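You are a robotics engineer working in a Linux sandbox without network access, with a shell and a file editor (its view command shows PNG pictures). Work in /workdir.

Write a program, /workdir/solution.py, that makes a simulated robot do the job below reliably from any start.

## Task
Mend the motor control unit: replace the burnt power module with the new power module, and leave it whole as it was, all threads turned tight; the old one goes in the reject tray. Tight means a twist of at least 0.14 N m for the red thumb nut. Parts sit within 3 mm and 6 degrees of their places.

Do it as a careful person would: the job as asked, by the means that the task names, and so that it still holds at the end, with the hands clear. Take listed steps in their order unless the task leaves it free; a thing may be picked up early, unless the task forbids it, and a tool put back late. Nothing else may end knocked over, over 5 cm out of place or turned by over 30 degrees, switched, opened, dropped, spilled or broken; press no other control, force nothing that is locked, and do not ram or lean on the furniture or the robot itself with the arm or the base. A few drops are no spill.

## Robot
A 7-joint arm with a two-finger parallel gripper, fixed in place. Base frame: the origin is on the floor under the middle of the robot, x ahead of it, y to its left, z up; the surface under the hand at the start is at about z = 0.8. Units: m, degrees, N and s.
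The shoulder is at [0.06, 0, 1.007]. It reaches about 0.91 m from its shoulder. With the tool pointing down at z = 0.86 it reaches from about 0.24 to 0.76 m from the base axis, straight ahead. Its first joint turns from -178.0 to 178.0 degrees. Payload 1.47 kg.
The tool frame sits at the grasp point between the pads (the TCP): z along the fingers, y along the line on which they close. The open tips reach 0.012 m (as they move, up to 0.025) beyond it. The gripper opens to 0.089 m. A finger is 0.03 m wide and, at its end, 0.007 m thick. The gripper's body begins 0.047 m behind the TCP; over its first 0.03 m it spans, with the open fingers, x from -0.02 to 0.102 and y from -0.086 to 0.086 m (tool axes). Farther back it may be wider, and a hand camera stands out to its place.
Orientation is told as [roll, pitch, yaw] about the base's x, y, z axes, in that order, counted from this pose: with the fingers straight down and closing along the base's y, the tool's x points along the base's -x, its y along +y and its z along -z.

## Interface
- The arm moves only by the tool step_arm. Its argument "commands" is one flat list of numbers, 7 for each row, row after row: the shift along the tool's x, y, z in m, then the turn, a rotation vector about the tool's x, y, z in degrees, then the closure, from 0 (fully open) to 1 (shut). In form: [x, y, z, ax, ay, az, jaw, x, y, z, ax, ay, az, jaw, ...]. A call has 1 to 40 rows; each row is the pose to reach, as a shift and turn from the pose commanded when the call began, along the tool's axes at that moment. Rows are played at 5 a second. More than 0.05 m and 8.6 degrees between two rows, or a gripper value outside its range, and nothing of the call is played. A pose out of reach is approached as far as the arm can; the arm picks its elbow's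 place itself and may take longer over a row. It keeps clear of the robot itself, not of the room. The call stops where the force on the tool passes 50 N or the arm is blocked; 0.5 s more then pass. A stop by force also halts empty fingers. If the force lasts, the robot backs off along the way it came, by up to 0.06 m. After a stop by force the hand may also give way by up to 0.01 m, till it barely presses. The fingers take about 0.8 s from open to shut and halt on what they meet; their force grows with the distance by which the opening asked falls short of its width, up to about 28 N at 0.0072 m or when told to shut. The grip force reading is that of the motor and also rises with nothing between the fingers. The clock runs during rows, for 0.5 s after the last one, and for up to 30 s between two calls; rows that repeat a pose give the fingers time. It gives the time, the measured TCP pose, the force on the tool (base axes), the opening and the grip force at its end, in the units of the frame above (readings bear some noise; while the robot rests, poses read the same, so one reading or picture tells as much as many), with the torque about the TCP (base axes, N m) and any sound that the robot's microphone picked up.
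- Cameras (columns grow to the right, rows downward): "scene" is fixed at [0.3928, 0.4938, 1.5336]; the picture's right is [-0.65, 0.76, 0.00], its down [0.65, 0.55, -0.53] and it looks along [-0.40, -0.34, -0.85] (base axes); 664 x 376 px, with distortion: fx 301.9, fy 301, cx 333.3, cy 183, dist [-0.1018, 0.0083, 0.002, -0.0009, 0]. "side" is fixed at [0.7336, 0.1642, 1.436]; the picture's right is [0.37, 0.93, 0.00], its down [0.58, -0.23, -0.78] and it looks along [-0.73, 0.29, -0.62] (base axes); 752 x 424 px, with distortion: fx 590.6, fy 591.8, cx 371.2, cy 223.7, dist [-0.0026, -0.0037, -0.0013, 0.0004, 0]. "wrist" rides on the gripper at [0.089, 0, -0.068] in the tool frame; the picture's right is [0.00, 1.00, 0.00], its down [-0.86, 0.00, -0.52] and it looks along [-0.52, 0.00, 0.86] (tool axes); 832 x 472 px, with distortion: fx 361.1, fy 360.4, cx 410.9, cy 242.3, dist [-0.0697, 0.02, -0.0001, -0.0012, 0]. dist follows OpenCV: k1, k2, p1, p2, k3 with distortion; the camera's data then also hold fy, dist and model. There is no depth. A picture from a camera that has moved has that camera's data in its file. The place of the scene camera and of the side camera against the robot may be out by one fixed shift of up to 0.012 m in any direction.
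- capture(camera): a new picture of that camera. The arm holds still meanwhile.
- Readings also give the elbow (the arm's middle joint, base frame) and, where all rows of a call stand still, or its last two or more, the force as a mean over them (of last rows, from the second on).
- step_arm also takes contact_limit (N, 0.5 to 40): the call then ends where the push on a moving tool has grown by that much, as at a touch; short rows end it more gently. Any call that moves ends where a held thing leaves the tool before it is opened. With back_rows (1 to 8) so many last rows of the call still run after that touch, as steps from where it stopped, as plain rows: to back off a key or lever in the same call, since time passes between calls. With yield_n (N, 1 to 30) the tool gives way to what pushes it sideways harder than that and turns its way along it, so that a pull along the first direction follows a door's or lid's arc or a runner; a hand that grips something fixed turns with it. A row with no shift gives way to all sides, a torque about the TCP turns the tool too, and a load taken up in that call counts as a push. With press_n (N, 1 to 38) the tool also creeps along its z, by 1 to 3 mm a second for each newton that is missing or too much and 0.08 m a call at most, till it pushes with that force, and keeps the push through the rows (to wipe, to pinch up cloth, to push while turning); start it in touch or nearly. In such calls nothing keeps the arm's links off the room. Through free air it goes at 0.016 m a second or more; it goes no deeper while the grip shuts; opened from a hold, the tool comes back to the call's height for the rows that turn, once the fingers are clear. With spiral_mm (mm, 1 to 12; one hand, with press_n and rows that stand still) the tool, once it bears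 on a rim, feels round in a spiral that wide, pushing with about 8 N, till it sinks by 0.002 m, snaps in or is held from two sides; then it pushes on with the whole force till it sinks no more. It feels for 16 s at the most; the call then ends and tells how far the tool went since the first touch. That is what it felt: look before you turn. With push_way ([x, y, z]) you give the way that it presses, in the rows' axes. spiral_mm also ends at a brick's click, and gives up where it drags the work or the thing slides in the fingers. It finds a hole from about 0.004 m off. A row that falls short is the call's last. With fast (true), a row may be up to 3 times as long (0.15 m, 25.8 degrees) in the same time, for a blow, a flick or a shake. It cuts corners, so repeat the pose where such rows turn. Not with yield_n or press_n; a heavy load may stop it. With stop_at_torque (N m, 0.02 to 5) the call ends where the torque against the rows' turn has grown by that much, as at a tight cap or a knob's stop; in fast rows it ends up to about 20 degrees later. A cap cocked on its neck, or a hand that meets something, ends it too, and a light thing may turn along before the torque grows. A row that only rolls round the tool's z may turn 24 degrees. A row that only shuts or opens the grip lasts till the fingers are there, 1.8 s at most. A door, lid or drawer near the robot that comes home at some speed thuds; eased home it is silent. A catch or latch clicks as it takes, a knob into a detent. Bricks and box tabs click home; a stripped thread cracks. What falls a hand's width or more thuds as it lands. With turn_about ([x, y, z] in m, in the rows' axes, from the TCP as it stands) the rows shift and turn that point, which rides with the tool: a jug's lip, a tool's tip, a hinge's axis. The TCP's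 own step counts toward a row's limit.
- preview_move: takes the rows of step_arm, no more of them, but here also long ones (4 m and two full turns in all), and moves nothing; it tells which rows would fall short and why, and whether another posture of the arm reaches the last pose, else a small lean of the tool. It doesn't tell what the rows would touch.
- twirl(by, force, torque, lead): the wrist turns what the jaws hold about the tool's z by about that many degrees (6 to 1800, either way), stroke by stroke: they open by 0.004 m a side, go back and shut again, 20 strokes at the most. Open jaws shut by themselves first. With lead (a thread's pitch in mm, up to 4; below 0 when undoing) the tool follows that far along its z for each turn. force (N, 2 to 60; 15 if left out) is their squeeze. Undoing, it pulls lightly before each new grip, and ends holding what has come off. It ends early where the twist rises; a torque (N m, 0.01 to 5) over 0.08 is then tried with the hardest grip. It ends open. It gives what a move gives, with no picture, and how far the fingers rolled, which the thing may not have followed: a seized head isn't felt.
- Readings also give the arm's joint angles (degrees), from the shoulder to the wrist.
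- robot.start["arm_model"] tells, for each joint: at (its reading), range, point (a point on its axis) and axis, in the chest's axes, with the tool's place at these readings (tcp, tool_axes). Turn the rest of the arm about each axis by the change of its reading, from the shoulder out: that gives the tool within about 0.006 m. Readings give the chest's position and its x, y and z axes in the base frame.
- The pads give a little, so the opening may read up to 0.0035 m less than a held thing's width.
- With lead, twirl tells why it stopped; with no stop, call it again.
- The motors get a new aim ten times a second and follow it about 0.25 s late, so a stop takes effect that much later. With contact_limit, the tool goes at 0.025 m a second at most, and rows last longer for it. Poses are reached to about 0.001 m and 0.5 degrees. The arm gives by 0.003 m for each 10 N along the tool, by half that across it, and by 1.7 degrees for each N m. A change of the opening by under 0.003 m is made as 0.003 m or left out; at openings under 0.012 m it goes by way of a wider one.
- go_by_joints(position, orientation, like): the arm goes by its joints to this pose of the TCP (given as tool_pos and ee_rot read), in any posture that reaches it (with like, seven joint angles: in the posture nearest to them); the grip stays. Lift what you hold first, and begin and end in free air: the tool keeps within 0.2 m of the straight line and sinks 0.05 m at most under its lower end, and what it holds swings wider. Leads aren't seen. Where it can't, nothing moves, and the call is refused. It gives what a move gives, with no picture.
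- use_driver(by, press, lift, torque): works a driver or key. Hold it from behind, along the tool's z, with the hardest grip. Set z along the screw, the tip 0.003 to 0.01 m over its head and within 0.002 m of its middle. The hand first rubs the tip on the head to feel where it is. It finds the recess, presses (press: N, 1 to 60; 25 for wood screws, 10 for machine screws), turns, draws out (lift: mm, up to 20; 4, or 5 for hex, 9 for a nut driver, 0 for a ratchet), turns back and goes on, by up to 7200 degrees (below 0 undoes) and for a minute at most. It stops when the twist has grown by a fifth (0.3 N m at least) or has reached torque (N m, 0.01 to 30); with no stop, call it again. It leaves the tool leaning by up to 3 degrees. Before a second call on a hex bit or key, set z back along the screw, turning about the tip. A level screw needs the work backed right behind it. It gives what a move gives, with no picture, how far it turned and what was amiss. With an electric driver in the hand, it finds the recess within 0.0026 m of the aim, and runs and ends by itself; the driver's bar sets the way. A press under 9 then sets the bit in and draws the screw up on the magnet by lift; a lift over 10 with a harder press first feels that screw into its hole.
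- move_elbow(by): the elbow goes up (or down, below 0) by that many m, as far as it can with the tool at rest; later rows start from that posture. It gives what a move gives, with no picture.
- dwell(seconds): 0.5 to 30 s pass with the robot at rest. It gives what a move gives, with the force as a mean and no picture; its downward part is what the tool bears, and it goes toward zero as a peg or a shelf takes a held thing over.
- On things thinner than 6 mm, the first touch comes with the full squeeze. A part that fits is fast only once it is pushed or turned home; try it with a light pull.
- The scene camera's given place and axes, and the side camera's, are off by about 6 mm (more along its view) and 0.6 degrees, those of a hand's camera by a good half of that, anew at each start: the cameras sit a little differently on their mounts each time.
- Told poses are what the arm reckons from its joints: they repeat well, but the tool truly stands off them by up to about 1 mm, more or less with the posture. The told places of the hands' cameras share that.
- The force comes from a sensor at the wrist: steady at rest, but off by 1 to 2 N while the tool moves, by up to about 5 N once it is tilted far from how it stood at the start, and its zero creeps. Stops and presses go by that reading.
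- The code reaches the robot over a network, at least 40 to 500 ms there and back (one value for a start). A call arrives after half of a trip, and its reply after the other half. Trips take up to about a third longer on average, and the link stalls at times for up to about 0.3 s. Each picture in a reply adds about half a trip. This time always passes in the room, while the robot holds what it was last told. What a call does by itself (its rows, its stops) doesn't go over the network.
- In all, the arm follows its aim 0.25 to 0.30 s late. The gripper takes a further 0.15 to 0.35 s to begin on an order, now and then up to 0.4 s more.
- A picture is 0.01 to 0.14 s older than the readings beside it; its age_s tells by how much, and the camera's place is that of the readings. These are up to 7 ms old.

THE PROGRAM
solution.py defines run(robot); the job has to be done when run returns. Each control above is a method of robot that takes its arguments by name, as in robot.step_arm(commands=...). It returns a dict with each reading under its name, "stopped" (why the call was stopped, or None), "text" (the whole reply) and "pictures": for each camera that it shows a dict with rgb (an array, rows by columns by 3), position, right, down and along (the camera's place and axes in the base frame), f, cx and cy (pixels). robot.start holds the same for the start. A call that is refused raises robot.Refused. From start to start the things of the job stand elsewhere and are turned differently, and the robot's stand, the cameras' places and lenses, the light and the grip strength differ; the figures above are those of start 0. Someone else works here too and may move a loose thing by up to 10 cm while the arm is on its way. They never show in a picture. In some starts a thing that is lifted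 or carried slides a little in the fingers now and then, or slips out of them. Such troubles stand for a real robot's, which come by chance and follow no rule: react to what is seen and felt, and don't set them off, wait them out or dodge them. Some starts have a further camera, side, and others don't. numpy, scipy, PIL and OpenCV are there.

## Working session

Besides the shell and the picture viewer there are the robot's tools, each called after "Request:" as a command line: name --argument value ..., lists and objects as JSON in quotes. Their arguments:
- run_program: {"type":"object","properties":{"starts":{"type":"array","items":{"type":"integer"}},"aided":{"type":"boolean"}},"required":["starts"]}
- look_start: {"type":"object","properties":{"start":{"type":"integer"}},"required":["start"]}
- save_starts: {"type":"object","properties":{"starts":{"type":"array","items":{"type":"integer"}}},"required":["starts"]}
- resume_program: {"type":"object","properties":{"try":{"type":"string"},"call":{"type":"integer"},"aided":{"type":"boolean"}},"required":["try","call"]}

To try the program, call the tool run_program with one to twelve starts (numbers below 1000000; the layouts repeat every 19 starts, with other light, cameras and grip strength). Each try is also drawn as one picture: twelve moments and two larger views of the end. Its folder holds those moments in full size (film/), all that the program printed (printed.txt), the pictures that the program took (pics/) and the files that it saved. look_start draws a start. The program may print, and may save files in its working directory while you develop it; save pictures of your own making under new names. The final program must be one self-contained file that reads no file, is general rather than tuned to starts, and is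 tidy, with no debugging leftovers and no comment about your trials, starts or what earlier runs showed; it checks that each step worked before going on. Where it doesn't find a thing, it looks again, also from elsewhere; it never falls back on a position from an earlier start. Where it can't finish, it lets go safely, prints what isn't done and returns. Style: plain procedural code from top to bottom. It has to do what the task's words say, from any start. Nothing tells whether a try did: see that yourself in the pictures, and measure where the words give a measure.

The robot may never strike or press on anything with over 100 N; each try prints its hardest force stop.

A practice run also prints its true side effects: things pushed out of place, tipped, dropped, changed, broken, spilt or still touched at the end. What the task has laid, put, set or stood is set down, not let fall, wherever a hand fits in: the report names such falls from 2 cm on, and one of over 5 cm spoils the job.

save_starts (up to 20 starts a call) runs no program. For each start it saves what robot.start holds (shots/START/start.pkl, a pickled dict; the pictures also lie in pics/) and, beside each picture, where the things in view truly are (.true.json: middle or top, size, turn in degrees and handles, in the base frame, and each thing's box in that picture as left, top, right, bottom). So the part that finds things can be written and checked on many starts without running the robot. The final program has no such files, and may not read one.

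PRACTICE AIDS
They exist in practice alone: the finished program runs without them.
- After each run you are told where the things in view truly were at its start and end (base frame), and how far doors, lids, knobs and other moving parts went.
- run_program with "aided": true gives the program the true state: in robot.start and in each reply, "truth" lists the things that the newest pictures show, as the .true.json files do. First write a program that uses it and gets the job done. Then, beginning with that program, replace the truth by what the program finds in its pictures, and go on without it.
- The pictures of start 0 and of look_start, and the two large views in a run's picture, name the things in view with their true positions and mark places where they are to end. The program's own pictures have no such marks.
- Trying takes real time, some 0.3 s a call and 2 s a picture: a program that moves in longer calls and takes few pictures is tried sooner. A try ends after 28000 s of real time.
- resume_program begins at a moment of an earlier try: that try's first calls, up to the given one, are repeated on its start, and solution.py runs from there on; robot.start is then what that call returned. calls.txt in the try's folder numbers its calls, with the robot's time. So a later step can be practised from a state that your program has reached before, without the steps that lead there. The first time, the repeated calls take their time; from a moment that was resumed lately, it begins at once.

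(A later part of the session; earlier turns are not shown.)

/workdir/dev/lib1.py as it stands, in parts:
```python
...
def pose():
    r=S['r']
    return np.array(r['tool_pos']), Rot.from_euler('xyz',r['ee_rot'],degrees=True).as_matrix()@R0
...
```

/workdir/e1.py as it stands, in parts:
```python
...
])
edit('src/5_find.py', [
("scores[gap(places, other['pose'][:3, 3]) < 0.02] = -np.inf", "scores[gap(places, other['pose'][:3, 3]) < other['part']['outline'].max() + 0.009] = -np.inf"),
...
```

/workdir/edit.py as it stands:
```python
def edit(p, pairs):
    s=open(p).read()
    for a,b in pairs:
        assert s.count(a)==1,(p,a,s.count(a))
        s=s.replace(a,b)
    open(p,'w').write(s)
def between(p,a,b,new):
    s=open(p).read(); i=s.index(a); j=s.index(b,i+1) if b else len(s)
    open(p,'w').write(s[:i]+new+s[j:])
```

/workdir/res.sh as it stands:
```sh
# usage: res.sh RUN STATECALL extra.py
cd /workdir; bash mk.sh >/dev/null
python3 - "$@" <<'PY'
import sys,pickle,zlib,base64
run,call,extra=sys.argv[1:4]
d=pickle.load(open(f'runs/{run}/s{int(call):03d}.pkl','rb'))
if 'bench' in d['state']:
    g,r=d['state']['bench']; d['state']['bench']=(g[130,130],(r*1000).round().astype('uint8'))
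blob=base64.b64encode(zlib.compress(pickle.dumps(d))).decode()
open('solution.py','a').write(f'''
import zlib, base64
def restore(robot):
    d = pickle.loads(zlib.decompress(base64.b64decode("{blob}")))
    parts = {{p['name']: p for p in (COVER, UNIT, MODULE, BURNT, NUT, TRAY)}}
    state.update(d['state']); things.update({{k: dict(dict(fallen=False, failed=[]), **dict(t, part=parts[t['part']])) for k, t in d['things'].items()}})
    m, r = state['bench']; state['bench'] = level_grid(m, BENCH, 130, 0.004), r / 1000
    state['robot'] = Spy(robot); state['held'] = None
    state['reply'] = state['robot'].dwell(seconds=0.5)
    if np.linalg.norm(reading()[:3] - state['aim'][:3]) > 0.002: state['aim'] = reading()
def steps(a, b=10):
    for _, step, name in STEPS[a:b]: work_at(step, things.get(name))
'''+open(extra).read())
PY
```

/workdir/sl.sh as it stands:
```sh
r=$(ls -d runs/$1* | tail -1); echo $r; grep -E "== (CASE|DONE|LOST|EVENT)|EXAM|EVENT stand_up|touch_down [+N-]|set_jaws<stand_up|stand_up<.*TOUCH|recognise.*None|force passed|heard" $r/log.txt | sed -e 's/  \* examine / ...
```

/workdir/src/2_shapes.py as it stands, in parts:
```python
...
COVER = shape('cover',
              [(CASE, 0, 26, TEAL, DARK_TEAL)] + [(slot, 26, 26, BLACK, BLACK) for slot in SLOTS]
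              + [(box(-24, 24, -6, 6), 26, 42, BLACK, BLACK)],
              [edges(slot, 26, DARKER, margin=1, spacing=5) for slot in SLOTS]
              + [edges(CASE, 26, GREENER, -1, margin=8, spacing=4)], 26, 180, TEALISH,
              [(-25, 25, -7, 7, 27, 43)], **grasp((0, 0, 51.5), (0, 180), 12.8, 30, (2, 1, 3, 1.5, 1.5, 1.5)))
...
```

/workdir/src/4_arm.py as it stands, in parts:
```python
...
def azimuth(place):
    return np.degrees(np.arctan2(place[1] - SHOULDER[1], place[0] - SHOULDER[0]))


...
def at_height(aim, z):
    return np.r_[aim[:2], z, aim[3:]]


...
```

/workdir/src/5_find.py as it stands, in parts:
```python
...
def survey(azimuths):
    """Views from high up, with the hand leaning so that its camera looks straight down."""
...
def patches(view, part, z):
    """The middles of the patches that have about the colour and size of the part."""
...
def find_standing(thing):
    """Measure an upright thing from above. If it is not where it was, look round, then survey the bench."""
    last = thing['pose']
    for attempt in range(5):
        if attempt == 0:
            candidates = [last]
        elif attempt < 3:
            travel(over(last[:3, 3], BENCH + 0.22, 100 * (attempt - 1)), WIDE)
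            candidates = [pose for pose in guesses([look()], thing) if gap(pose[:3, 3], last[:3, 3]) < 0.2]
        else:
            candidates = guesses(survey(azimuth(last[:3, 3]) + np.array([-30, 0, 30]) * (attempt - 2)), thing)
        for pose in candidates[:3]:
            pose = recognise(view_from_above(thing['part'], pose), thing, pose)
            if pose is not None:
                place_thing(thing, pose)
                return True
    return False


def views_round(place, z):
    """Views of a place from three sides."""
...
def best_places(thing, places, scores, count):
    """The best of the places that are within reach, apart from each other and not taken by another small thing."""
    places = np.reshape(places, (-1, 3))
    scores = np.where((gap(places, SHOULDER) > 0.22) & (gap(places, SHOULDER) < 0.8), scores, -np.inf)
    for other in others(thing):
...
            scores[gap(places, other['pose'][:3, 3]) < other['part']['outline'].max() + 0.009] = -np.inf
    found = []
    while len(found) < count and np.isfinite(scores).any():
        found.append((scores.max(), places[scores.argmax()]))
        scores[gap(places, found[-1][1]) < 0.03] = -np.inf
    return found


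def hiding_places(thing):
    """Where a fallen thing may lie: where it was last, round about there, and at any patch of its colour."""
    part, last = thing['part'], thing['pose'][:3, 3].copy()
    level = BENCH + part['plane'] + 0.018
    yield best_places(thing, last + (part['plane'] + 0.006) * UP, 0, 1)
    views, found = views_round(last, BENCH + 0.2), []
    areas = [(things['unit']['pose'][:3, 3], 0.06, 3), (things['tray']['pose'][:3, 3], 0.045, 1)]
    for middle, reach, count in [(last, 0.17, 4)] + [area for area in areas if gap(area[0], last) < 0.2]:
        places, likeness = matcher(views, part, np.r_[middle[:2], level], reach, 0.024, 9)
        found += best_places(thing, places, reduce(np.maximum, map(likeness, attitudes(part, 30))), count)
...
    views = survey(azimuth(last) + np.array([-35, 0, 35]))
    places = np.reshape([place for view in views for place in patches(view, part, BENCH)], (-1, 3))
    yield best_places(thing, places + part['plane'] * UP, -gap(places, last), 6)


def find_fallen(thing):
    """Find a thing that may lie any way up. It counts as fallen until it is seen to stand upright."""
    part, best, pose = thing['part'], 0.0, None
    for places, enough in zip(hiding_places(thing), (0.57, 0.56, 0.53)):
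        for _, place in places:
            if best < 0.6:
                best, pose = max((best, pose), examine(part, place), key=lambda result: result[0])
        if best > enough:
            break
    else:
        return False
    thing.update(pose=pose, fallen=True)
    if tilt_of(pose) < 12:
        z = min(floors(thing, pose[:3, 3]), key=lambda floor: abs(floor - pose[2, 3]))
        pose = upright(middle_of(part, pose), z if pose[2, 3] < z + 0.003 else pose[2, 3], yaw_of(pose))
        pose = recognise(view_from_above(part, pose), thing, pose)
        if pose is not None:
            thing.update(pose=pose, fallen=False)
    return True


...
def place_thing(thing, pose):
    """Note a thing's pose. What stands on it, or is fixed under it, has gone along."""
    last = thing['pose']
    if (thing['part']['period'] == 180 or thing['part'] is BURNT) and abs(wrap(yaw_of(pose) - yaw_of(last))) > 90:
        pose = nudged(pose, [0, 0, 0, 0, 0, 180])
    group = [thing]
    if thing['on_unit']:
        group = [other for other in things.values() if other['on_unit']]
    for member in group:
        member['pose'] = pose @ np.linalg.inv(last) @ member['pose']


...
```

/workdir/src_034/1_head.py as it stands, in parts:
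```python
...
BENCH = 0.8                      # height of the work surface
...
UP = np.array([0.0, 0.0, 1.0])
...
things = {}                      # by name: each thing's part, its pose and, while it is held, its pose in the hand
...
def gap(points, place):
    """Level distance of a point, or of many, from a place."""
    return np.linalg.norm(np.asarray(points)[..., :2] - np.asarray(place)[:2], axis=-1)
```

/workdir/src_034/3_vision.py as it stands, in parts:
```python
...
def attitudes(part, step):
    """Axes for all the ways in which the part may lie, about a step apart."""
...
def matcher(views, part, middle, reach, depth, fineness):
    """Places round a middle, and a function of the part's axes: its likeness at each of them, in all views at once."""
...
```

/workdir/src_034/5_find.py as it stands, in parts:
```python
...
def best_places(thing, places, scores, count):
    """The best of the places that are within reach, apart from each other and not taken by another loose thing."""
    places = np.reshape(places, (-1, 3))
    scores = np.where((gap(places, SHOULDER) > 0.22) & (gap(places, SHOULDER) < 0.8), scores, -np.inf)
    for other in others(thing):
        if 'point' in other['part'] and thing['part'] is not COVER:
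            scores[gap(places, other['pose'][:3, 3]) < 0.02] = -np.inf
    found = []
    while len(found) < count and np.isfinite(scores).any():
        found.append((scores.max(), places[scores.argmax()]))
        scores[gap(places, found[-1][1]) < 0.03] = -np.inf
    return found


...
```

```bash
cd /workdir; bash sl.sh 041 | cut -c1-105 | head -90
```

```text
runs/041_start33
EXAM nut sc0.22 (283.9 459.4 794.6) y-1.5 t112.5 ERR(-75.1 34.9 -13.7) y0 tt0
EXAM nut sc0.85 (359.8 419.8 801.2) y5.9 t2.6 ERR(0.5 0.7 1.2) y-0 tt0
[43] set_jaws<run 630.6 (339.7 443.1 912.9) w 0.0284 j7 12.6 heard: thud
== CASE first nut None (339.4 442.1 800.0) next call 44
EXAM nut sc0.21 (354.7 458.2 795.4) y-1.1 t108.4 ERR(83.9 76.5 -12.5) y-0 tt0
EXAM nut sc0.43 (395.9 558.6 798.7) y-26.3 t97.2 ERR(122.7 177.1 -8.0) y-0 tt0
EXAM nut sc0.42 (340.5 579.7 797.1) y-29.4 t97.2 ERR(67.2 198.3 -9.6) y-0 tt0
EXAM nut sc0.45 (379.1 564.9 798.6) y-29.0 t96.6 ERR(106.0 183.3 -8.1) y0 tt0
EXAM nut sc0.68 (271.6 376.5 801.2) y-7.5 t1.7 ERR(0.5 0.6 1.2) y0 tt0
  * recognise nut sc0.39 [0.11] None
[85] set_jaws<stand_up 829.7 (270.4 381.2 827.2) w 0.0215 j7 137.0
EXAM nut sc0.20 (296.9 460.2 796.5) y-0.4 t113.9 ERR(22.3 18.7 -90.0) y-0 tt1
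EXAM nut sc0.42 (332.3 583.6 798.2) y-23.3 t98.5 ERR(55.0 142.1 -86.7) y-0 tt1
EXAM nut sc0.88 (336.9 409.3 812.4) y10.0 t180.0 ERR(61.9 -26.7 -77.6) y0 tt1
[120] set_jaws<stand_up 973.5 (337.5 411.9 830.0) w 0.022 j7 -24.4
  * touch_down +0.4
  * stand_up EVENT stand_up True
EXAM nut sc0.86 (298.1 447.3 800.4) y-6.6 t1.9 ERR(1.0 1.2 0.4) y0 tt0
== DONE first nut True 0.00023393380893970585
== CASE first nut cover (272.4 330.3 826.0) next call 152
EXAM nut sc0.39 (371.9 476.7 803.1) y-24.4 t87.5 ERR(102.4 144.1 -54.7) y-0 tt0
EXAM nut sc0.32 (296.2 523.8 808.4) y-23.1 t86.3 ERR(21.8 180.3 -49.2) y-0 tt0
EXAM nut sc0.23 (317.3 504.3 857.6) y19.8 t76.5 ERR(47.0 160.7 1.0) y-0 tt0
EXAM nut sc0.42 (366.1 519.5 808.9) y54.9 t116.3 ERR(96.6 176.7 -51.7) y-0 tt0
EXAM nut sc0.31 (377.8 283.6 828.6) y14.9 t114.6 ERR(-79.9 -11.7 20.1) y-0 tt0
EXAM nut sc0.31 (258.0 260.8 840.4) y-41.4 t97.9 ERR(-17.8 -81.8 -18.4) y-0 tt0
EXAM nut sc0.33 (259.0 347.4 816.3) y18.7 t117.1 ERR(-13.9 14.7 -44.5) y-0 tt0
EXAM nut sc0.43 (-157.7 700.6 800.6) y-122.8 t96.7 ERR(-435.3 364.4 -58.1) y0 tt0
== LOST first nut the nut is not to be seen
== CASE second nut cover (371.6 334.3 826.0) next call 226
EXAM nut sc0.90 (516.1 334.6 812.4) y84.1 t179.0 ERR(1.2 0.6 0.4) y0 tt180
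[241] set_jaws<stand_up 1444.3 (518.2 336.2 830.2) w 0.022 j7 7.0
EXAM nut sc0.83 (521.4 357.8 810.3) y20.0 t91.5 ERR(0.4 0.1 -0.8) y-0 tt90
[255] set_jaws<stand_up 1493.1 (523.5 347.0 831.7) w 0.022 j7 87.4
  * touch_down +0.2
  * stand_up EVENT stand_up True
EXAM nut sc0.85 (518.2 359.8 800.4) y3.3 t2.0 ERR(0.4 0.0 0.4) y0 tt0
== DONE second nut True 0.0003031298341649427
== CASE second nut cover (354.5 278.7 826.0) next call 287
EXAM nut sc0.87 (367.7 252.6 812.4) y-102.6 t179.6 ERR(0.7 0.6 0.4) y0 tt180
[302] set_jaws<stand_up 1643.7 (369.2 249.4 829.8) w 0.022 j7 78.5
  * touch_down +0.3
  * stand_up EVENT stand_up True
EXAM nut sc0.83 (519.3 328.4 811.4) y38.4 t89.1 ERR(0.5 0.1 0.5) y0 tt90
[322] set_jaws<stand_up 1714.3 (511.3 335.0 832.4) w 0.022 j7 -54.0
  * touch_down +0.2
  * stand_up EVENT stand_up True
EXAM nut sc0.86 (514.5 339.3 800.4) y6.4 t3.1 ERR(0.3 0.6 0.4) y0 tt0
== DONE second nut True 0.00014972520156775188
== CASE second nut None (519.4 338.1 800.0) next call 354
[354] travel<views_round 1793.4 (525.2 340.6 929.6) w 0.0884 j7 114.6 heard: thud, thud, thud
EXAM nut sc0.24 (541.0 371.4 792.0) y4.6 t84.4 ERR(269.2 27.4 -65.4) y-0 tt0
EXAM nut sc0.42 (369.2 477.3 804.4) y-23.9 t93.9 ERR(99.5 144.9 -54.0) y0 tt0
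EXAM nut sc0.24 (397.7 470.1 882.5) y24.2 t125.1 ERR(127.5 127.5 21.0) y0 tt0
EXAM nut sc0.32 (387.1 501.8 855.3) y-24.6 t125.3 ERR(117.3 168.3 -6.1) y0 tt0
EXAM nut sc0.29 (367.9 508.3 829.6) y31.3 t115.8 ERR(97.8 165.3 -31.0) y0 tt0
EXAM nut sc0.09 (699.7 337.5 830.0) y93.6 t124.4 ERR(-322.5 -69.8 820.6) y-0 tt0
EXAM nut sc0.47 (270.6 736.4 802.3) y2.2 t105.1 ERR(-1.5 392.6 -57.2) y0 tt0
EXAM nut sc0.43 (-158.1 700.9 799.9) y83.0 t93.3 ERR(-435.9 364.5 -58.5) y-0 tt0
== LOST second nut the nut is not to be seen
```

```bash
cd /workdir && python3 - <<'E'
from edit import *
edit('src/5_find.py', [("        if 'point' in other['part'] and thing['part'] is not COVER:\n", "        if max(other['part']['radius'], thing['part']['radius']) < 0.05:\n"),
("(0.57, 0.56, 0.5)", "(0.57, 0.56, 0.53)"), ("not taken by another loose thing", "not taken by another small thing")])
E
cat > x/s4.py <<'E'
SEED, LEAN = 4, 8
PLAN = [('first nut', 'cover', [-40, 20]), ('first nut', 'cover', [-55, 0]), ('first nut', 'cover', [10, 3]), ('first nut', 'cover', [-45, -8]),
        ('second nut', 'cover', [55, 0]), ('second nut', 'cover', [30, 25]), ('second nut', 'cover', [53, 3])]
E
cat x/stress_body.py >> x/s4.py; bash res.sh 026_start21 236 x/s4.py
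```

```text
(no output)
```

Request:
resume_program --try "026_start21" --call 236 --aided true

```text
start 21: the program ran to its end; ended at 1405 s after 309 calls; force stops 0; side effects: cb nut on the floor; picture: runs/042_start21/film.png
truly, at the start (base frame, m): motor control unit middle [0.285, 0.362, 0.83], turned 11.0 degrees; control unit cover middle [0.285, 0.362, 0.847], turned 11.0 degrees; power module middle [0.446, 0.449, 0.812], turned 136.0 degrees; red thumb nut middle [0.231, 0.352, 0.858], turned 11.0 degrees; red thumb nut middle [0.339, 0.373, 0.858], turned 11.0 degrees; reject tray top [0.325, 0.516, 0.802], turned 17.0 degrees
truly, at the end (base frame, m): motor control unit middle [0.285, 0.362, 0.83], turned 11.0 degrees; control unit cover middle [0.284, 0.362, 0.847], turned 11.0 degrees; power module middle [0.277, 0.36, 0.828], turned 10.0 degrees; red thumb nut middle [0.295, 0.368, 0.874], turned 40.0 degrees; red thumb nut middle [-0.359, -0.129, 0.011], turned -160.0 degrees; burnt power module middle [0.324, 0.516, 0.814], turned 14.0 degrees; reject tray top [0.325, 0.516, 0.802], turned 17.0 degrees; carrier board middle [-0.261, 0.71, 0.815], turned 2.0 degrees; brass wire coil middle [-0.297, 0.723, 0.805], turned 0.0 degrees; screen film middle [-0.263, 0.777, 0.809], turned 0.0 degrees; display module middle [-0.263, 0.773, 0.805], turned 0.0 degrees; microphone board middle [-0.269, 0.655, 0.804], turned 2.0 degrees; motor driver board middle [-0.306, 0.759, 0.808], turned 89.0 degrees; controller board middle [-0.308, 0.708, 0.805], turned 1.0 degrees; battery cell middle [-0.314, 0.793, 0.81], turned 2.0 degrees; battery cell middle [-0.335, 0.79, 0.81], turned 2.0 degrees
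truly, parts that move: solder reel turns from 0 (shut) to 360 (open) degrees: -0 at the start, -0 to -0 on the way, -0 at the end; parts scale tare button slides from 0 (shut) to 2 (open) mm: -0 at the start, -0 to -0 on the way, -0 at the end; reflow start key slides from 0 (shut) to 2 (open) mm: -0 at the start, -0 to -0 on the way, -0 at the end; iron heat dial turns from 0 (shut) to 120 (open) degrees: 0 at the start, 0 to 0 on the way, 0 at the end; flash key slides from 0 (shut) to 2 (open) mm: -0 at the start, -0 to -0 on the way, -0 at the end
```

```bash
cd /workdir; bash sl.sh 042 | cut -c1-105 | grep -v "EXAM nut sc0.[0-3]" | head -70
```

```text
runs/042_start21
== CASE first nut cover (241.6 374.4 826.0) next call 16
EXAM nut sc0.73 (243.9 404.1 863.3) y-0.4 t88.5 ERR(-0.2 3.1 0.4) y-0 tt90
[25] set_jaws<stand_up 437.9 (241.3 401.7 882.1) w 0.0216 j7 169.3
  * touch_down +0.2
  * stand_up EVENT stand_up True
EXAM nut sc0.88 (218.2 466.9 812.4) y-20.8 t179.6 ERR(0.1 -0.1 0.4) y0 tt180
[45] set_jaws<stand_up 494.5 (219.5 469.5 829.4) w 0.0216 j7 11.2
  * touch_down -0.0
  * stand_up EVENT stand_up True
EXAM nut sc0.87 (205.5 474.2 800.4) y5.0 t1.7 ERR(0.5 -0.0 0.4) y0 tt0
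== DONE first nut True 0.0005057140956467582
== CASE first nut cover (230.5 352.0 826.0) next call 77
EXAM nut sc0.71 (250.9 382.3 850.6) y-22.1 t17.8 ERR(0.2 -0.5 -1.7) y-0 tt180
[85] stand_up<take_hold 592.0 (251.3 381.3 878.0) w 0.0336 j7 138.3 stopped in row 8: TOUCH
[86] set_jaws<stand_up 593.5 (251.5 381.3 878.7) w 0.0216 j7 138.3
  * touch_down +1.1
  * stand_up EVENT stand_up True
EXAM nut sc0.89 (216.1 466.7 812.4) y-6.0 t180.0 ERR(0.1 -1.3 -2.6) y0 tt163
[106] set_jaws<stand_up 646.1 (217.4 469.9 830.2) w 0.0216 j7 13.3
  * touch_down +0.2
  * stand_up EVENT stand_up True
EXAM nut sc0.86 (207.3 472.5 800.4) y6.5 t4.1 ERR(-0.1 -0.5 0.4) y0 tt0
== DONE first nut True 0.0003235003535021335
== CASE first nut cover (293.9 366.7 826.0) next call 138
EXAM nut sc0.42 (350.3 567.4 802.7) y20.9 t85.8 ERR(-68.6 183.8 -2.8) y-0 tt0
EXAM nut sc0.42 (307.2 524.5 805.1) y142.9 t117.2 ERR(6.9 156.2 -71.7) y-0 tt0
EXAM nut sc0.44 (338.3 502.6 807.6) y58.8 t117.9 ERR(45.1 129.6 -69.2) y-0 tt0
EXAM nut sc0.40 (372.8 483.8 803.3) y15.9 t107.7 ERR(-49.8 111.3 -4.6) y-0 tt0
EXAM nut sc0.45 (220.3 736.3 802.4) y-7.8 t105.3 ERR(-74.9 362.5 -73.2) y0 tt0
EXAM nut sc0.42 (-209.2 699.9 799.9) y94.6 t93.5 ERR(-509.9 333.8 -74.4) y-0 tt0
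== LOST first nut the nut is not to be seen
== CASE second nut cover (338.7 371.9 826.0) next call 224
[224] travel<views_round 1048.8 (341.0 374.8 929.0) w 0.0888 j7 110.4 heard: thud, thud
EXAM nut sc0.40 (350.6 567.5 801.5) y14.4 t79.9 ERR(57.5 193.9 -71.5) y0 tt0
EXAM nut sc0.44 (330.9 534.5 805.9) y13.1 t109.2 ERR(34.6 172.0 -70.0) y0 tt0
EXAM nut sc0.45 (338.8 502.7 809.4) y13.5 t118.8 ERR(45.6 129.8 -67.5) y-0 tt0
EXAM nut sc0.43 (219.4 736.3 802.6) y-3.6 t106.5 ERR(-75.6 362.6 -73.1) y0 tt0
EXAM nut sc0.41 (-209.2 700.2 800.1) y81.0 t94.1 ERR(-509.8 334.2 -74.4) y0 tt0
== LOST second nut the nut is not to be seen
```

```bash
cd /workdir && python3 - <<'E'
from edit import *
between('src/5_find.py', 'def hiding_places(thing):', 'def find_fallen', '''def hiding_places(thing):
    """Where a fallen thing may lie: where it was last, round about there, and at any patch of its colour."""
    part, last = thing['part'], thing['pose'][:3, 3].copy()
    yield best_places(thing, last + (part['plane'] + 0.006) * UP, 0, 1)
    views, found = views_round(last, BENCH + 0.2), []
    unit = things['unit']['pose'][:3, 3] + 0.045 * things['cover']['on_unit'] * UP
    for middle, reach, count in ((at_height(last, BENCH), 0.17, 4), (unit, 0.06, 3),
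                                 (things['tray']['pose'][:3, 3], 0.045, 1)):
        if gap(middle, last) < 0.2:
            places, likeness = matcher(views, part, middle + (part['plane'] + 0.018) * UP, reach, 0.024, 9)
            found += best_places(thing, places, reduce(np.maximum, map(likeness, attitudes(part, 30))), count)
    yield best_places(thing, [place for _, place in found], [score for score, _ in found], 7)
    views = survey(azimuth(last) + np.array([-35, 0, 35]))
    places = np.reshape([place for view in views for place in patches(view, part, BENCH)], (-1, 3))
    yield best_places(thing, places + part['plane'] * UP, -gap(places, last), 6)


''')
E
bash mk.sh; cp -r src src_043; cat ev.py | head -30
```

```text
1715 solution.py
import sys,glob,re
for d in sorted(sum((glob.glob(f'runs/{a}*') for a in sys.argv[1:]),[]), key=lambda s:(s[:8],int(s.split('start')[1]))):
    try: L=open(d+'/log.txt').read().split('\n')
    except: continue
    o=[];tw=[];cur=[];mx=0;n=0
    for l in L:
        m=re.match(r'\[(\d+)\]',l)
        if m: n=int(m.group(1))
        if 'EVENT' in l: o.append(f'{n}:'+l.replace('== EVENT','').replace('  * ','').strip())
        if 'feel_twist' in l: cur.append(re.search(r'Tz (\S+)',l).group(1).replace('0.','.'))
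        if '* tighten' in l: tw.append(' '.join(cur)+' '+l.split()[-1]); cur=[]
        if '* unscrew' in l: o.append(l.split()[2][0]+l.split()[3])
        if '* recognise' in l and l.endswith('None'): o.append(f'{n}:no-'+l.split()[2])
        if '* slide' in l and float(l.split()[2])>1.2: o.append(f'{n}:slide'+l.split()[2])
        if 'regrip' in l and 'stopped' in l: o.append(f'{n}:regripstop')
        if 'heard' in l and not re.search('snap|pop',l): o.append(f'{n}:'+l[l.index('heard'):][:40])
        m=re.search(r' F (\S+) (\S+) (\S+)',l)
        if m:
            f=(float(m.group(1))**2+float(m.group(2))**2)**.5
            if f>mx: mx=f;mxn=n
    print(d[5:],' | '.join(o),'|| tw',' / '.join(tw),'|| Flat %.0f@%d'%(mx,mxn))
```

Request:
run_program --starts '[103,7,33,106,107,108]'

```text
start 103: the program ran to its end; ended at 702 s after 379 calls; force stops 0; side effects: none; picture: runs/043_start103/film.png
truly, at the start (base frame, m): motor control unit middle [0.295, 0.411, 0.83], turned -42.0 degrees; control unit cover middle [0.295, 0.411, 0.847], turned -42.0 degrees; power module middle [0.473, 0.331, 0.812], turned 154.0 degrees; red thumb nut middle [0.254, 0.448, 0.858], turned -42.0 degrees; red thumb nut middle [0.336, 0.374, 0.858], turned -42.0 degrees; reject tray top [0.413, 0.579, 0.802], turned 15.0 degrees; parts scale tare button middle [0.127, 0.613, 0.819], slid to -0.0 (shut 0.0, open 0.002); tested parts tray middle [0.26, 0.605, 0.808], turned 0.0 degrees; parts scale middle [0.085, 0.675, 0.809], turned 0.0 degrees; reject tray middle [0.413, 0.579, 0.808], turned 15.0 degrees
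truly, at the end (base frame, m): motor control unit middle [0.294, 0.41, 0.83], turned -42.0 degrees; control unit cover middle [0.294, 0.41, 0.847], turned -42.0 degrees; power module middle [0.288, 0.415, 0.828], turned -42.0 degrees; red thumb nut middle [0.253, 0.447, 0.858], turned 58.0 degrees; red thumb nut middle [0.335, 0.373, 0.858], turned -66.0 degrees; burnt power module middle [0.412, 0.578, 0.814], turned -44.0 degrees; reject tray top [0.413, 0.579, 0.802], turned 15.0 degrees; tested parts tray middle [0.26, 0.605, 0.808], turned 0.0 degrees; parts scale tare button middle [0.127, 0.613, 0.819], slid to -0.0 (shut 0.0, open 0.002); reject tray middle [0.413, 0.579, 0.808], turned 15.0 degrees; flux pen middle [0.321, 0.675, 0.806], turned -90.0 degrees; parts scale middle [0.085, 0.675, 0.809], turned 0.0 degrees; soldering tile middle [0.32, 0.76, 0.803], turned 0.0 degrees; load switch board middle [0.32, 0.764, 0.808], turned 0.0 degrees; soldering iron middle [0.49, 0.773, 0.838], turned 0.0 degrees; solder reel middle [0.215, 0.835, 0.84], turned to -0.0 degrees (shut 0.0, open 360.0)
truly, parts that move: parts scale tare button slides from 0 (shut) to 2 (open) mm: -0 at the start, -0 to -0 on the way, -0 at the end; solder reel turns from 0 (shut) to 360 (open) degrees: -0 at the start, -0 to -0 on the way, -0 at the end
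The unit is mended and closed.

start 7: the program ran to its end; ended at 820 s after 426 calls; force stops 0; side effects: none; picture: runs/043_start7/film.png
truly, at the start (base frame, m): motor control unit middle [0.311, 0.333, 0.83], turned 40.0 degrees; control unit cover middle [0.311, 0.333, 0.847], turned 40.0 degrees; power module middle [0.565, 0.25, 0.812], turned -85.0 degrees; red thumb nut middle [0.269, 0.298, 0.858], turned 40.0 degrees; red thumb nut middle [0.354, 0.368, 0.858], turned 40.0 degrees; reject tray top [0.409, 0.525, 0.802], turned 3.0 degrees; reject tray middle [0.409, 0.525, 0.808], turned 3.0 degrees; tested parts tray middle [0.26, 0.555, 0.808], turned 0.0 degrees; flux pen middle [0.321, 0.625, 0.806], turned -90.0 degrees
truly, at the end (base frame, m): motor control unit middle [0.309, 0.331, 0.83], turned 40.0 degrees; control unit cover middle [0.308, 0.332, 0.847], turned -140.0 degrees; power module middle [0.303, 0.326, 0.828], turned 39.0 degrees; red thumb nut middle [0.266, 0.296, 0.858], turned 16.0 degrees; red thumb nut middle [0.351, 0.366, 0.858], turned 153.0 degrees; burnt power module middle [0.41, 0.524, 0.814], turned 42.0 degrees; reject tray top [0.409, 0.525, 0.802], turned 3.0 degrees; reject tray middle [0.409, 0.525, 0.808], turned 3.0 degrees; tested parts tray middle [0.26, 0.555, 0.808], turned 0.0 degrees; flux pen middle [0.321, 0.625, 0.806], turned -90.0 degrees; parts scale tare button middle [0.127, 0.563, 0.819], slid to -0.0 (shut 0.0, open 0.002); soldering tile middle [0.32, 0.71, 0.803], turned 0.0 degrees; soldering iron middle [0.49, 0.723, 0.838], turned 0.0 degrees; load switch board middle [0.32, 0.714, 0.808], turned 0.0 degrees; iron cord middle [0.572, 0.65, 0.808];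 parts scale middle [0.085, 0.625, 0.809], turned 0.0 degrees
truly, parts that move: parts scale tare button slides from 0 (shut) to 2 (open) mm: -0 at the start, -0 to -0 on the way, -0 at the end; solder reel turns from 0 (shut) to 360 (open) degrees: -0 at the start, -0 to -0 on the way, -0 at the end
The unit is mended and closed.

start 33: the program ran to its end; ended at 898 s after 411 calls; force stops 0; side effects: none; picture: runs/043_start33/film.png
truly, at the start (base frame, m): motor control unit middle [0.315, 0.318, 0.83], turned 11.0 degrees; control unit cover middle [0.315, 0.318, 0.847], turned 11.0 degrees; power module middle [0.456, 0.355, 0.812], turned 95.0 degrees; red thumb nut middle [0.261, 0.307, 0.858], turned 11.0 degrees; red thumb nut middle [0.369, 0.328, 0.858], turned 11.0 degrees; reject tray top [0.346, 0.531, 0.802], turned -21.0 degrees; parts scale tare button middle [0.077, 0.563, 0.819], slid to -0.0 (shut 0.0, open 0.002); tested parts tray middle [0.21, 0.555, 0.808], turned 0.0 degrees; reject tray middle [0.346, 0.531, 0.808], turned -21.0 degrees; parts scale middle [0.035, 0.625, 0.809], turned 0.0 degrees; flux pen middle [0.271, 0.625, 0.806], turned -90.0 degrees; soldering tile middle [0.27, 0.71, 0.803], turned 0.0 degrees; load switch board middle [0.27, 0.714, 0.808], turned 0.0 degrees; solder reel middle [0.165, 0.785, 0.84], turned to -0.0 degrees (shut 0.0, open 360.0); solder reel stand middle [0.165, 0.785, 0.824], turned 0.0 degrees
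truly, at the end (base frame, m): motor control unit middle [0.314, 0.317, 0.83], turned 11.0 degrees; control unit cover middle [0.314, 0.317, 0.847], turned 12.0 degrees; power module middle [0.307, 0.315, 0.828], turned 11.0 degrees; red thumb nut middle [0.26, 0.306, 0.858], turned 133.0 degrees; red thumb nut middle [0.368, 0.328, 0.858], turned 155.0 degrees; burnt power module middle [0.349, 0.53, 0.814], turned 20.0 degrees; reject tray top [0.346, 0.531, 0.802], turned -21.0 degrees; reject tray middle [0.346, 0.531, 0.808], turned -21.0 degrees; tested parts tray middle [0.21, 0.555, 0.808], turned 0.0 degrees; flux pen middle [0.271, 0.625, 0.806], turned -90.0 degrees; iron cord middle [0.522, 0.65, 0.808]; soldering iron middle [0.44, 0.723, 0.838], turned 0.0 degrees; parts scale tare button middle [0.077, 0.563, 0.819], slid to -0.0 (shut 0.0, open 0.002)
truly, parts that move: parts scale tare button slides from 0 (shut) to 2 (open) mm: -0 at the start, -0 to -0 on the way, -0 at the end; solder reel turns from 0 (shut) to 360 (open) degrees: -0 at the start, -0 to -0 on the way, -0 at the end
The unit is mended and closed.

start 106: the program ran to its end; ended at 617 s after 355 calls; force stops 0; side effects: none; picture: runs/043_start106/film.png
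truly, at the start (base frame, m): motor control unit middle [0.25, 0.547, 0.83], turned 17.0 degrees; control unit cover middle [0.25, 0.547, 0.847], turned 17.0 degrees; power module middle [0.298, 0.411, 0.812], turned 174.0 degrees; red thumb nut middle [0.198, 0.531, 0.858], turned 17.0 degrees; red thumb nut middle [0.303, 0.563, 0.858], turned 17.0 degrees; reject tray top [0.368, 0.705, 0.802], turned -6.0 degrees
truly, at the end (base frame, m): motor control unit middle [0.25, 0.546, 0.83], turned 17.0 degrees; control unit cover middle [0.25, 0.547, 0.847], turned 17.0 degrees; power module middle [0.242, 0.544, 0.828], turned 17.0 degrees; red thumb nut middle [0.197, 0.53, 0.858], turned -12.0 degrees; red thumb nut middle [0.303, 0.562, 0.858], turned 125.0 degrees; burnt power module middle [0.363, 0.706, 0.814], turned 10.0 degrees; reject tray top [0.368, 0.705, 0.802], turned -6.0 degrees; reject tray middle [0.368, 0.705, 0.808], turned -6.0 degrees; tested parts tray middle [0.21, 0.705, 0.808], turned 0.0 degrees; flux pen middle [0.271, 0.775, 0.806], turned -90.0 degrees; parts scale tare button middle [0.077, 0.713, 0.819], slid to -0.0 (shut 0.0, open 0.002); soldering tile middle [0.27, 0.86, 0.803], turned 0.0 degrees; soldering iron middle [0.44, 0.873, 0.838], turned 0.0 degrees; load switch board middle [0.27, 0.864, 0.808], turned 0.0 degrees; iron cord middle [0.522, 0.8, 0.808]; parts scale middle [0.035, 0.775, 0.809], turned 0.0 degrees
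truly, parts that move: parts scale tare button slides from 0 (shut) to 2 (open) mm: -0 at the start, -0 to -0 on the way, -0 at the end; solder reel turns from 0 (shut) to 360 (open) degrees: -0 at the start, -0 to -0 on the way, -0 at the end
The unit is mended and closed.

start 107: the program ran to its end; ended at 668 s after 351 calls; force stops 0; side effects: none; picture: runs/043_start107/film.png
truly, at the start (base frame, m): motor control unit middle [0.43, 0.373, 0.83], turned -15.0 degrees; control unit cover middle [0.43, 0.373, 0.847], turned -15.0 degrees; power module middle [0.552, 0.357, 0.812], turned -73.0 degrees; red thumb nut middle [0.377, 0.387, 0.858], turned -15.0 degrees; red thumb nut middle [0.483, 0.359, 0.858], turned -15.0 degrees; reject tray top [0.395, 0.558, 0.802], turned 8.0 degrees; reject tray middle [0.395, 0.558, 0.808], turned 8.0 degrees
truly, at the end (base frame, m): motor control unit middle [0.428, 0.372, 0.83], turned -15.0 degrees; control unit cover middle [0.428, 0.372, 0.847], turned -15.0 degrees; power module middle [0.42, 0.374, 0.828], turned -15.0 degrees; red thumb nut middle [0.375, 0.386, 0.858], turned 109.0 degrees; red thumb nut middle [0.481, 0.358, 0.858], turned -14.0 degrees; burnt power module middle [0.395, 0.558, 0.814], turned -2.0 degrees; reject tray top [0.395, 0.558, 0.802], turned 8.0 degrees; reject tray middle [0.395, 0.558, 0.808], turned 8.0 degrees; tested parts tray middle [0.26, 0.605, 0.808], turned 0.0 degrees; flux pen middle [0.321, 0.675, 0.806], turned -90.0 degrees; parts scale tare button middle [0.127, 0.613, 0.819], slid to -0.0 (shut 0.0, open 0.002); iron cord middle [0.572, 0.7, 0.808]; soldering iron middle [0.49, 0.773, 0.838], turned 0.0 degrees; soldering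 tile middle [0.32, 0.76, 0.803], turned 0.0 degrees; load switch board middle [0.32, 0.764, 0.808], turned 0.0 degrees
truly, parts that move: parts scale tare button slides from 0 (shut) to 2 (open) mm: -0 at the start, -0 to -0 on the way, -0 at the end; solder reel turns from 0 (shut) to 360 (open) degrees: -0 at the start, -0 to -0 on the way, -0 at the end
The unit is mended and closed.

start 108: the program ran to its end; ended at 754 s after 353 calls; force stops 0; side effects: none; picture: runs/043_start108/film.png
truly, at the start (base frame, m): motor control unit middle [0.323, 0.47, 0.83], turned -26.0 degrees; control unit cover middle [0.323, 0.47, 0.847], turned -26.0 degrees; power module middle [0.173, 0.482, 0.812], turned 7.0 degrees; red thumb nut middle [0.273, 0.495, 0.858], turned -26.0 degrees; red thumb nut middle [0.372, 0.446, 0.858], turned -26.0 degrees; reject tray top [0.253, 0.632, 0.802], turned -32.0 degrees; reject tray middle [0.253, 0.632, 0.808], turned -32.0 degrees
truly, at the end (base frame, m): motor control unit middle [0.323, 0.471, 0.83], turned -26.0 degrees; control unit cover middle [0.323, 0.472, 0.847], turned -26.0 degrees; power module middle [0.316, 0.475, 0.828], turned -26.0 degrees; red thumb nut middle [0.273, 0.496, 0.858], turned 96.0 degrees; red thumb nut middle [0.372, 0.447, 0.858], turned -90.0 degrees; burnt power module middle [0.253, 0.632, 0.814], turned -15.0 degrees; reject tray top [0.253, 0.633, 0.802], turned -32.0 degrees; reject tray middle [0.253, 0.633, 0.808], turned -32.0 degrees; tested parts tray middle [0.11, 0.705, 0.808], turned 0.0 degrees; flux pen middle [0.171, 0.775, 0.806], turned -90.0 degrees; iron cord middle [0.422, 0.8, 0.808]; soldering iron middle [0.34, 0.873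, 0.838], turned 0.0 degrees; parts scale tare button middle [-0.023, 0.713, 0.819], slid to -0.0 (shut 0.0, open 0.002); soldering tile middle [0.17, 0.86, 0.803], turned 0.0 degrees; load switch board middle [0.17, 0.864, 0.808], turned 0.0 degrees; iron stand middle [0.34, 0.883, 0.824], turned 0.0 degrees
truly, parts that move: parts scale tare button slides from 0 (shut) to 2 (open) mm: -0 at the start, -0 to -0 on the way, -0 at the end
The unit is mended and closed.
```

```bash
cd /workdir; python3 ev.py 043; grep -n "free_spot cover\|STEP put_on_cover\|STEP take_off_cover\|note_hold cover\|recognise cover\|EXAM cover\|slide" runs/043_start7/log.txt | cut -c1-150 | head -30
```

```text
043_start7 Tz858.7 | Tz858.0 | 153:note_slip EVENT | 184:stand_up EVENT stand_up True | 277:note_slip EVENT || tw .18 .3 .27 .26 .22 z852.0 / .21 .18 .22 .22 .23 z852.0 || Flat 3@340
043_start33 Tz858.7 | 80:note_slip EVENT | Tz858.0 | 269:slide2.1 | 277:again put_on_nut | 346:no-nut | 349:no-nut || tw .0 .23 .26 .16 .16 .19 z852.2 / .11 .24 .22 .29 .31 z852.2 || Flat 5@302
043_start103 Tz858.6 | Tz858.0 | 206:again plug_in_new_module || tw .22 .18 .18 .26 .29 z851.8 / .02 .24 .14 .09 .19 .23 z852.2 || Flat 6@282
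043_start106 Tz858.7 | Tz858.0 || tw .22 .25 .26 .28 .18 z853.0 / .1 .23 .22 .25 .26 z852.2 || Flat 4@315
043_start107 Tz858.7 | Tz858.0 || tw .15 .25 .19 .15 .18 z852.2 / .19 .19 .14 .19 .25 z852.4 || Flat 4@330
043_start108 Tz858.7 | Tz858.0 || tw .16 .18 .12 .14 .15 .26 .24 .23 z852.2 / .08 .14 .17 .22 .19 .16 .17 .27 z852.2 || Flat 5@312
25:  * free_spot cover (142.8 413.3 800.0)
30:  * recognise cover sc0.73 [0.97, 0.77, 0.78] (310.8 333.3 826.0) y39.0 t0.0
33:  * recognise cover sc0.66 [0.98, 0.74, 0.8] (311.3 332.6 826.0) y39.0 t0.0
111:  * recognise cover sc0.83 [0.98, 0.77, 0.77] (310.5 333.3 826.0) y38.9 t0.0
114:  * recognise cover sc0.79 [0.98, 0.77, 0.78] (310.2 333.6 826.0) y38.9 t0.0
182:== STEP take_off_cover at call 140
186:  * recognise cover sc0.94 [1.0, 0.77, 0.77] (310.3 333.2 826.0) y39.1 t0.0
189:  * recognise cover sc0.76 [1.0, 0.93, 0.87] (310.3 333.1 826.0) y39.0 t0.0
194:  * note_hold cover (0.1 0.1 51.4) [1.0] (310.3 333.7 826.2) y38.8 t0.1
199:  * free_spot cover (142.8 413.3 800.0)
202:== STEP take_off_cover at call 153
210:  * examine EXAM cover at (179.7 396.1 832.0) sc0.50 (236.0 371.2 819.2) y50.0 t17.5
226:  * examine EXAM cover at (236.3 377.2 839.2) sc0.97 (242.0 370.6 815.4) y48.2 t18.5
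234:  * free_spot cover (126.8 413.3 800.0)
251:  * examine EXAM cover at (127.1 413.1 832.0) sc1.00 (127.0 413.4 800.1) y-9.9 t0.0
254:  * recognise cover sc0.96 [0.27, 0.26, 0.26, 0.97, 0.77, 0.77, 1.0, 0.83, 0.83, 1.0, 0.86, 0.86] (126.8 413.7 800.0) y-9.9 t0.0
258:  * recognise cover sc0.81 [1.0, 0.86, 0.92] (127.2 413.7 800.0) y-9.9 t0.0
263:  * note_hold cover (-0.1 0.1 51.4) [1.0] (126.8 414.3 800.4) y-10.5 t0.1
266:  * free_spot cover (142.8 413.3 800.0)
335:  * slide 0.0 (-4.2 0.0 36.5) [1.0, 1.0, 0.0] (302.9 327.4 879.4) y38.9 t0.1
345:== STEP put_on_cover at call 262
352:  * recognise cover sc0.95 [1.0, 0.86, 0.86] (142.7 413.5 800.0) y-12.8 t0.0
356:  * recognise cover sc0.77 [1.0, 0.92, 0.86] (142.8 413.4 800.0) y-12.7 t0.0
362:  * note_hold cover (0.7 0.3 51.3) [1.0] (143.6 413.7 800.2) y-13.4 t0.3
366:== STEP put_on_cover at call 277
374:  * examine EXAM cover at (142.6 412.9 832.0) sc1.00 (140.4 407.3 799.9) y169.4 t0.0
377:  * recognise cover sc0.97 [1.0, 0.83, 0.83, 1.0, 0.86, 0.86] (140.3 407.5 800.0) y169.4 t0.0
383:  * recognise cover sc0.96 [1.0, 0.86, 0.86] (140.5 407.4 800.0) y169.4 t0.0
387:  * recognise cover sc0.82 [1.0, 0.92, 0.86] (140.2 407.3 800.0) y169.4 t0.0
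392:  * note_hold cover (0.1 0.1 51.7) [1.0] (140.7 407.3 799.8) y168.8 t0.1
```

```bash
cd /workdir && python3 - <<'E'
from edit import *
edit('src/5_find.py', [('''    thing.update(pose=pose, fallen=True)
''','''    place_thing(thing, pose)
    thing['fallen'] = True
'''),
('''            thing.update(pose=pose, fallen=False)
''','''            place_thing(thing, pose)
            thing['fallen'] = False
'''),
('''    """Note a thing's pose. What stands on it, or is fixed under it, has gone along."""''',
 '''    """Note a thing's pose, the same way round as before if its ends look alike. What is fixed to it has gone along."""''')])
E
sed -n '/^\[19[0-9]\]/,/^\[207\]/p' runs/043_start103/log.txt | grep -v PIC | cut -c1-140 | tail -14; bash mk.sh
```

```text
[198] set_jaws<take_hold 342.9 (470.8 325.2 836.7) r 0.0 0.1 -115.4 F 0.0 -0.5 -0.1 Tz 0.0 w 0.022 g 28.1 j7 -13.4
  * note_hold new module (6.0 0.3 37.4) [1.0] (473.7 330.5 799.3) y155.0 t0.1
[200] lift<plug_in_new_module 344.9 (470.8 326.0 848.5) r 0.0 0.1 -115.4 F -0.1 -0.4 -0.4 Tz 0.0 w 0.022 j7 -14.0
[201] lift<plug_in_new_module 346.8 (471.1 325.2 916.3) r -0.1 0.1 -115.4 F -0.3 -0.2 -0.3 Tz 0.0 w 0.022 j7 -17.9
  * free_spot new module (475.0 414.9 800.0)
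[202] travel<carry_over 352.9 (478.9 419.6 916.4) r 0.1 -0.1 48.6 F -0.2 -0.2 -0.3 Tz 0.0 w 0.022 j7 175.2
[203] touch_down<put_aside 356.2 (478.6 419.8 849.0) r 0.1 0.0 48.6 F -0.2 -0.4 -0.3 Tz 0.0 w 0.022 j7 174.8
[204] touch_down<put_aside 358.8 (479.1 420.1 836.6) r 0.1 0.0 48.6 F -0.2 -0.3 0.5 Tz -0.01 w 0.022 j7 174.7 stopped in row 10: TOUCH
  * touch_down -0.8
[205] set_jaws<let_go 360.1 (479.1 420.1 836.6) r 0.1 0.0 48.6 F 0.1 -0.3 0.2 Tz 0.0 w 0.036 j7 174.7
[206] let_go<release 361.4 (478.4 419.8 856.7) r 0.1 -0.1 48.6 F -0.5 -0.5 0.1 Tz 0.0 w 0.036 j7 174.8
== EVENT again plug_in_new_module
== STEP plug_in_new_module at call 206
[207] rise<travel 362.5 (478.6 419.5 905.0) r 0.1 0.0 48.6 F -0.2 -0.7 -0.6 Tz -0.01 w 0.036 j7 175.0
1717 solution.py
```

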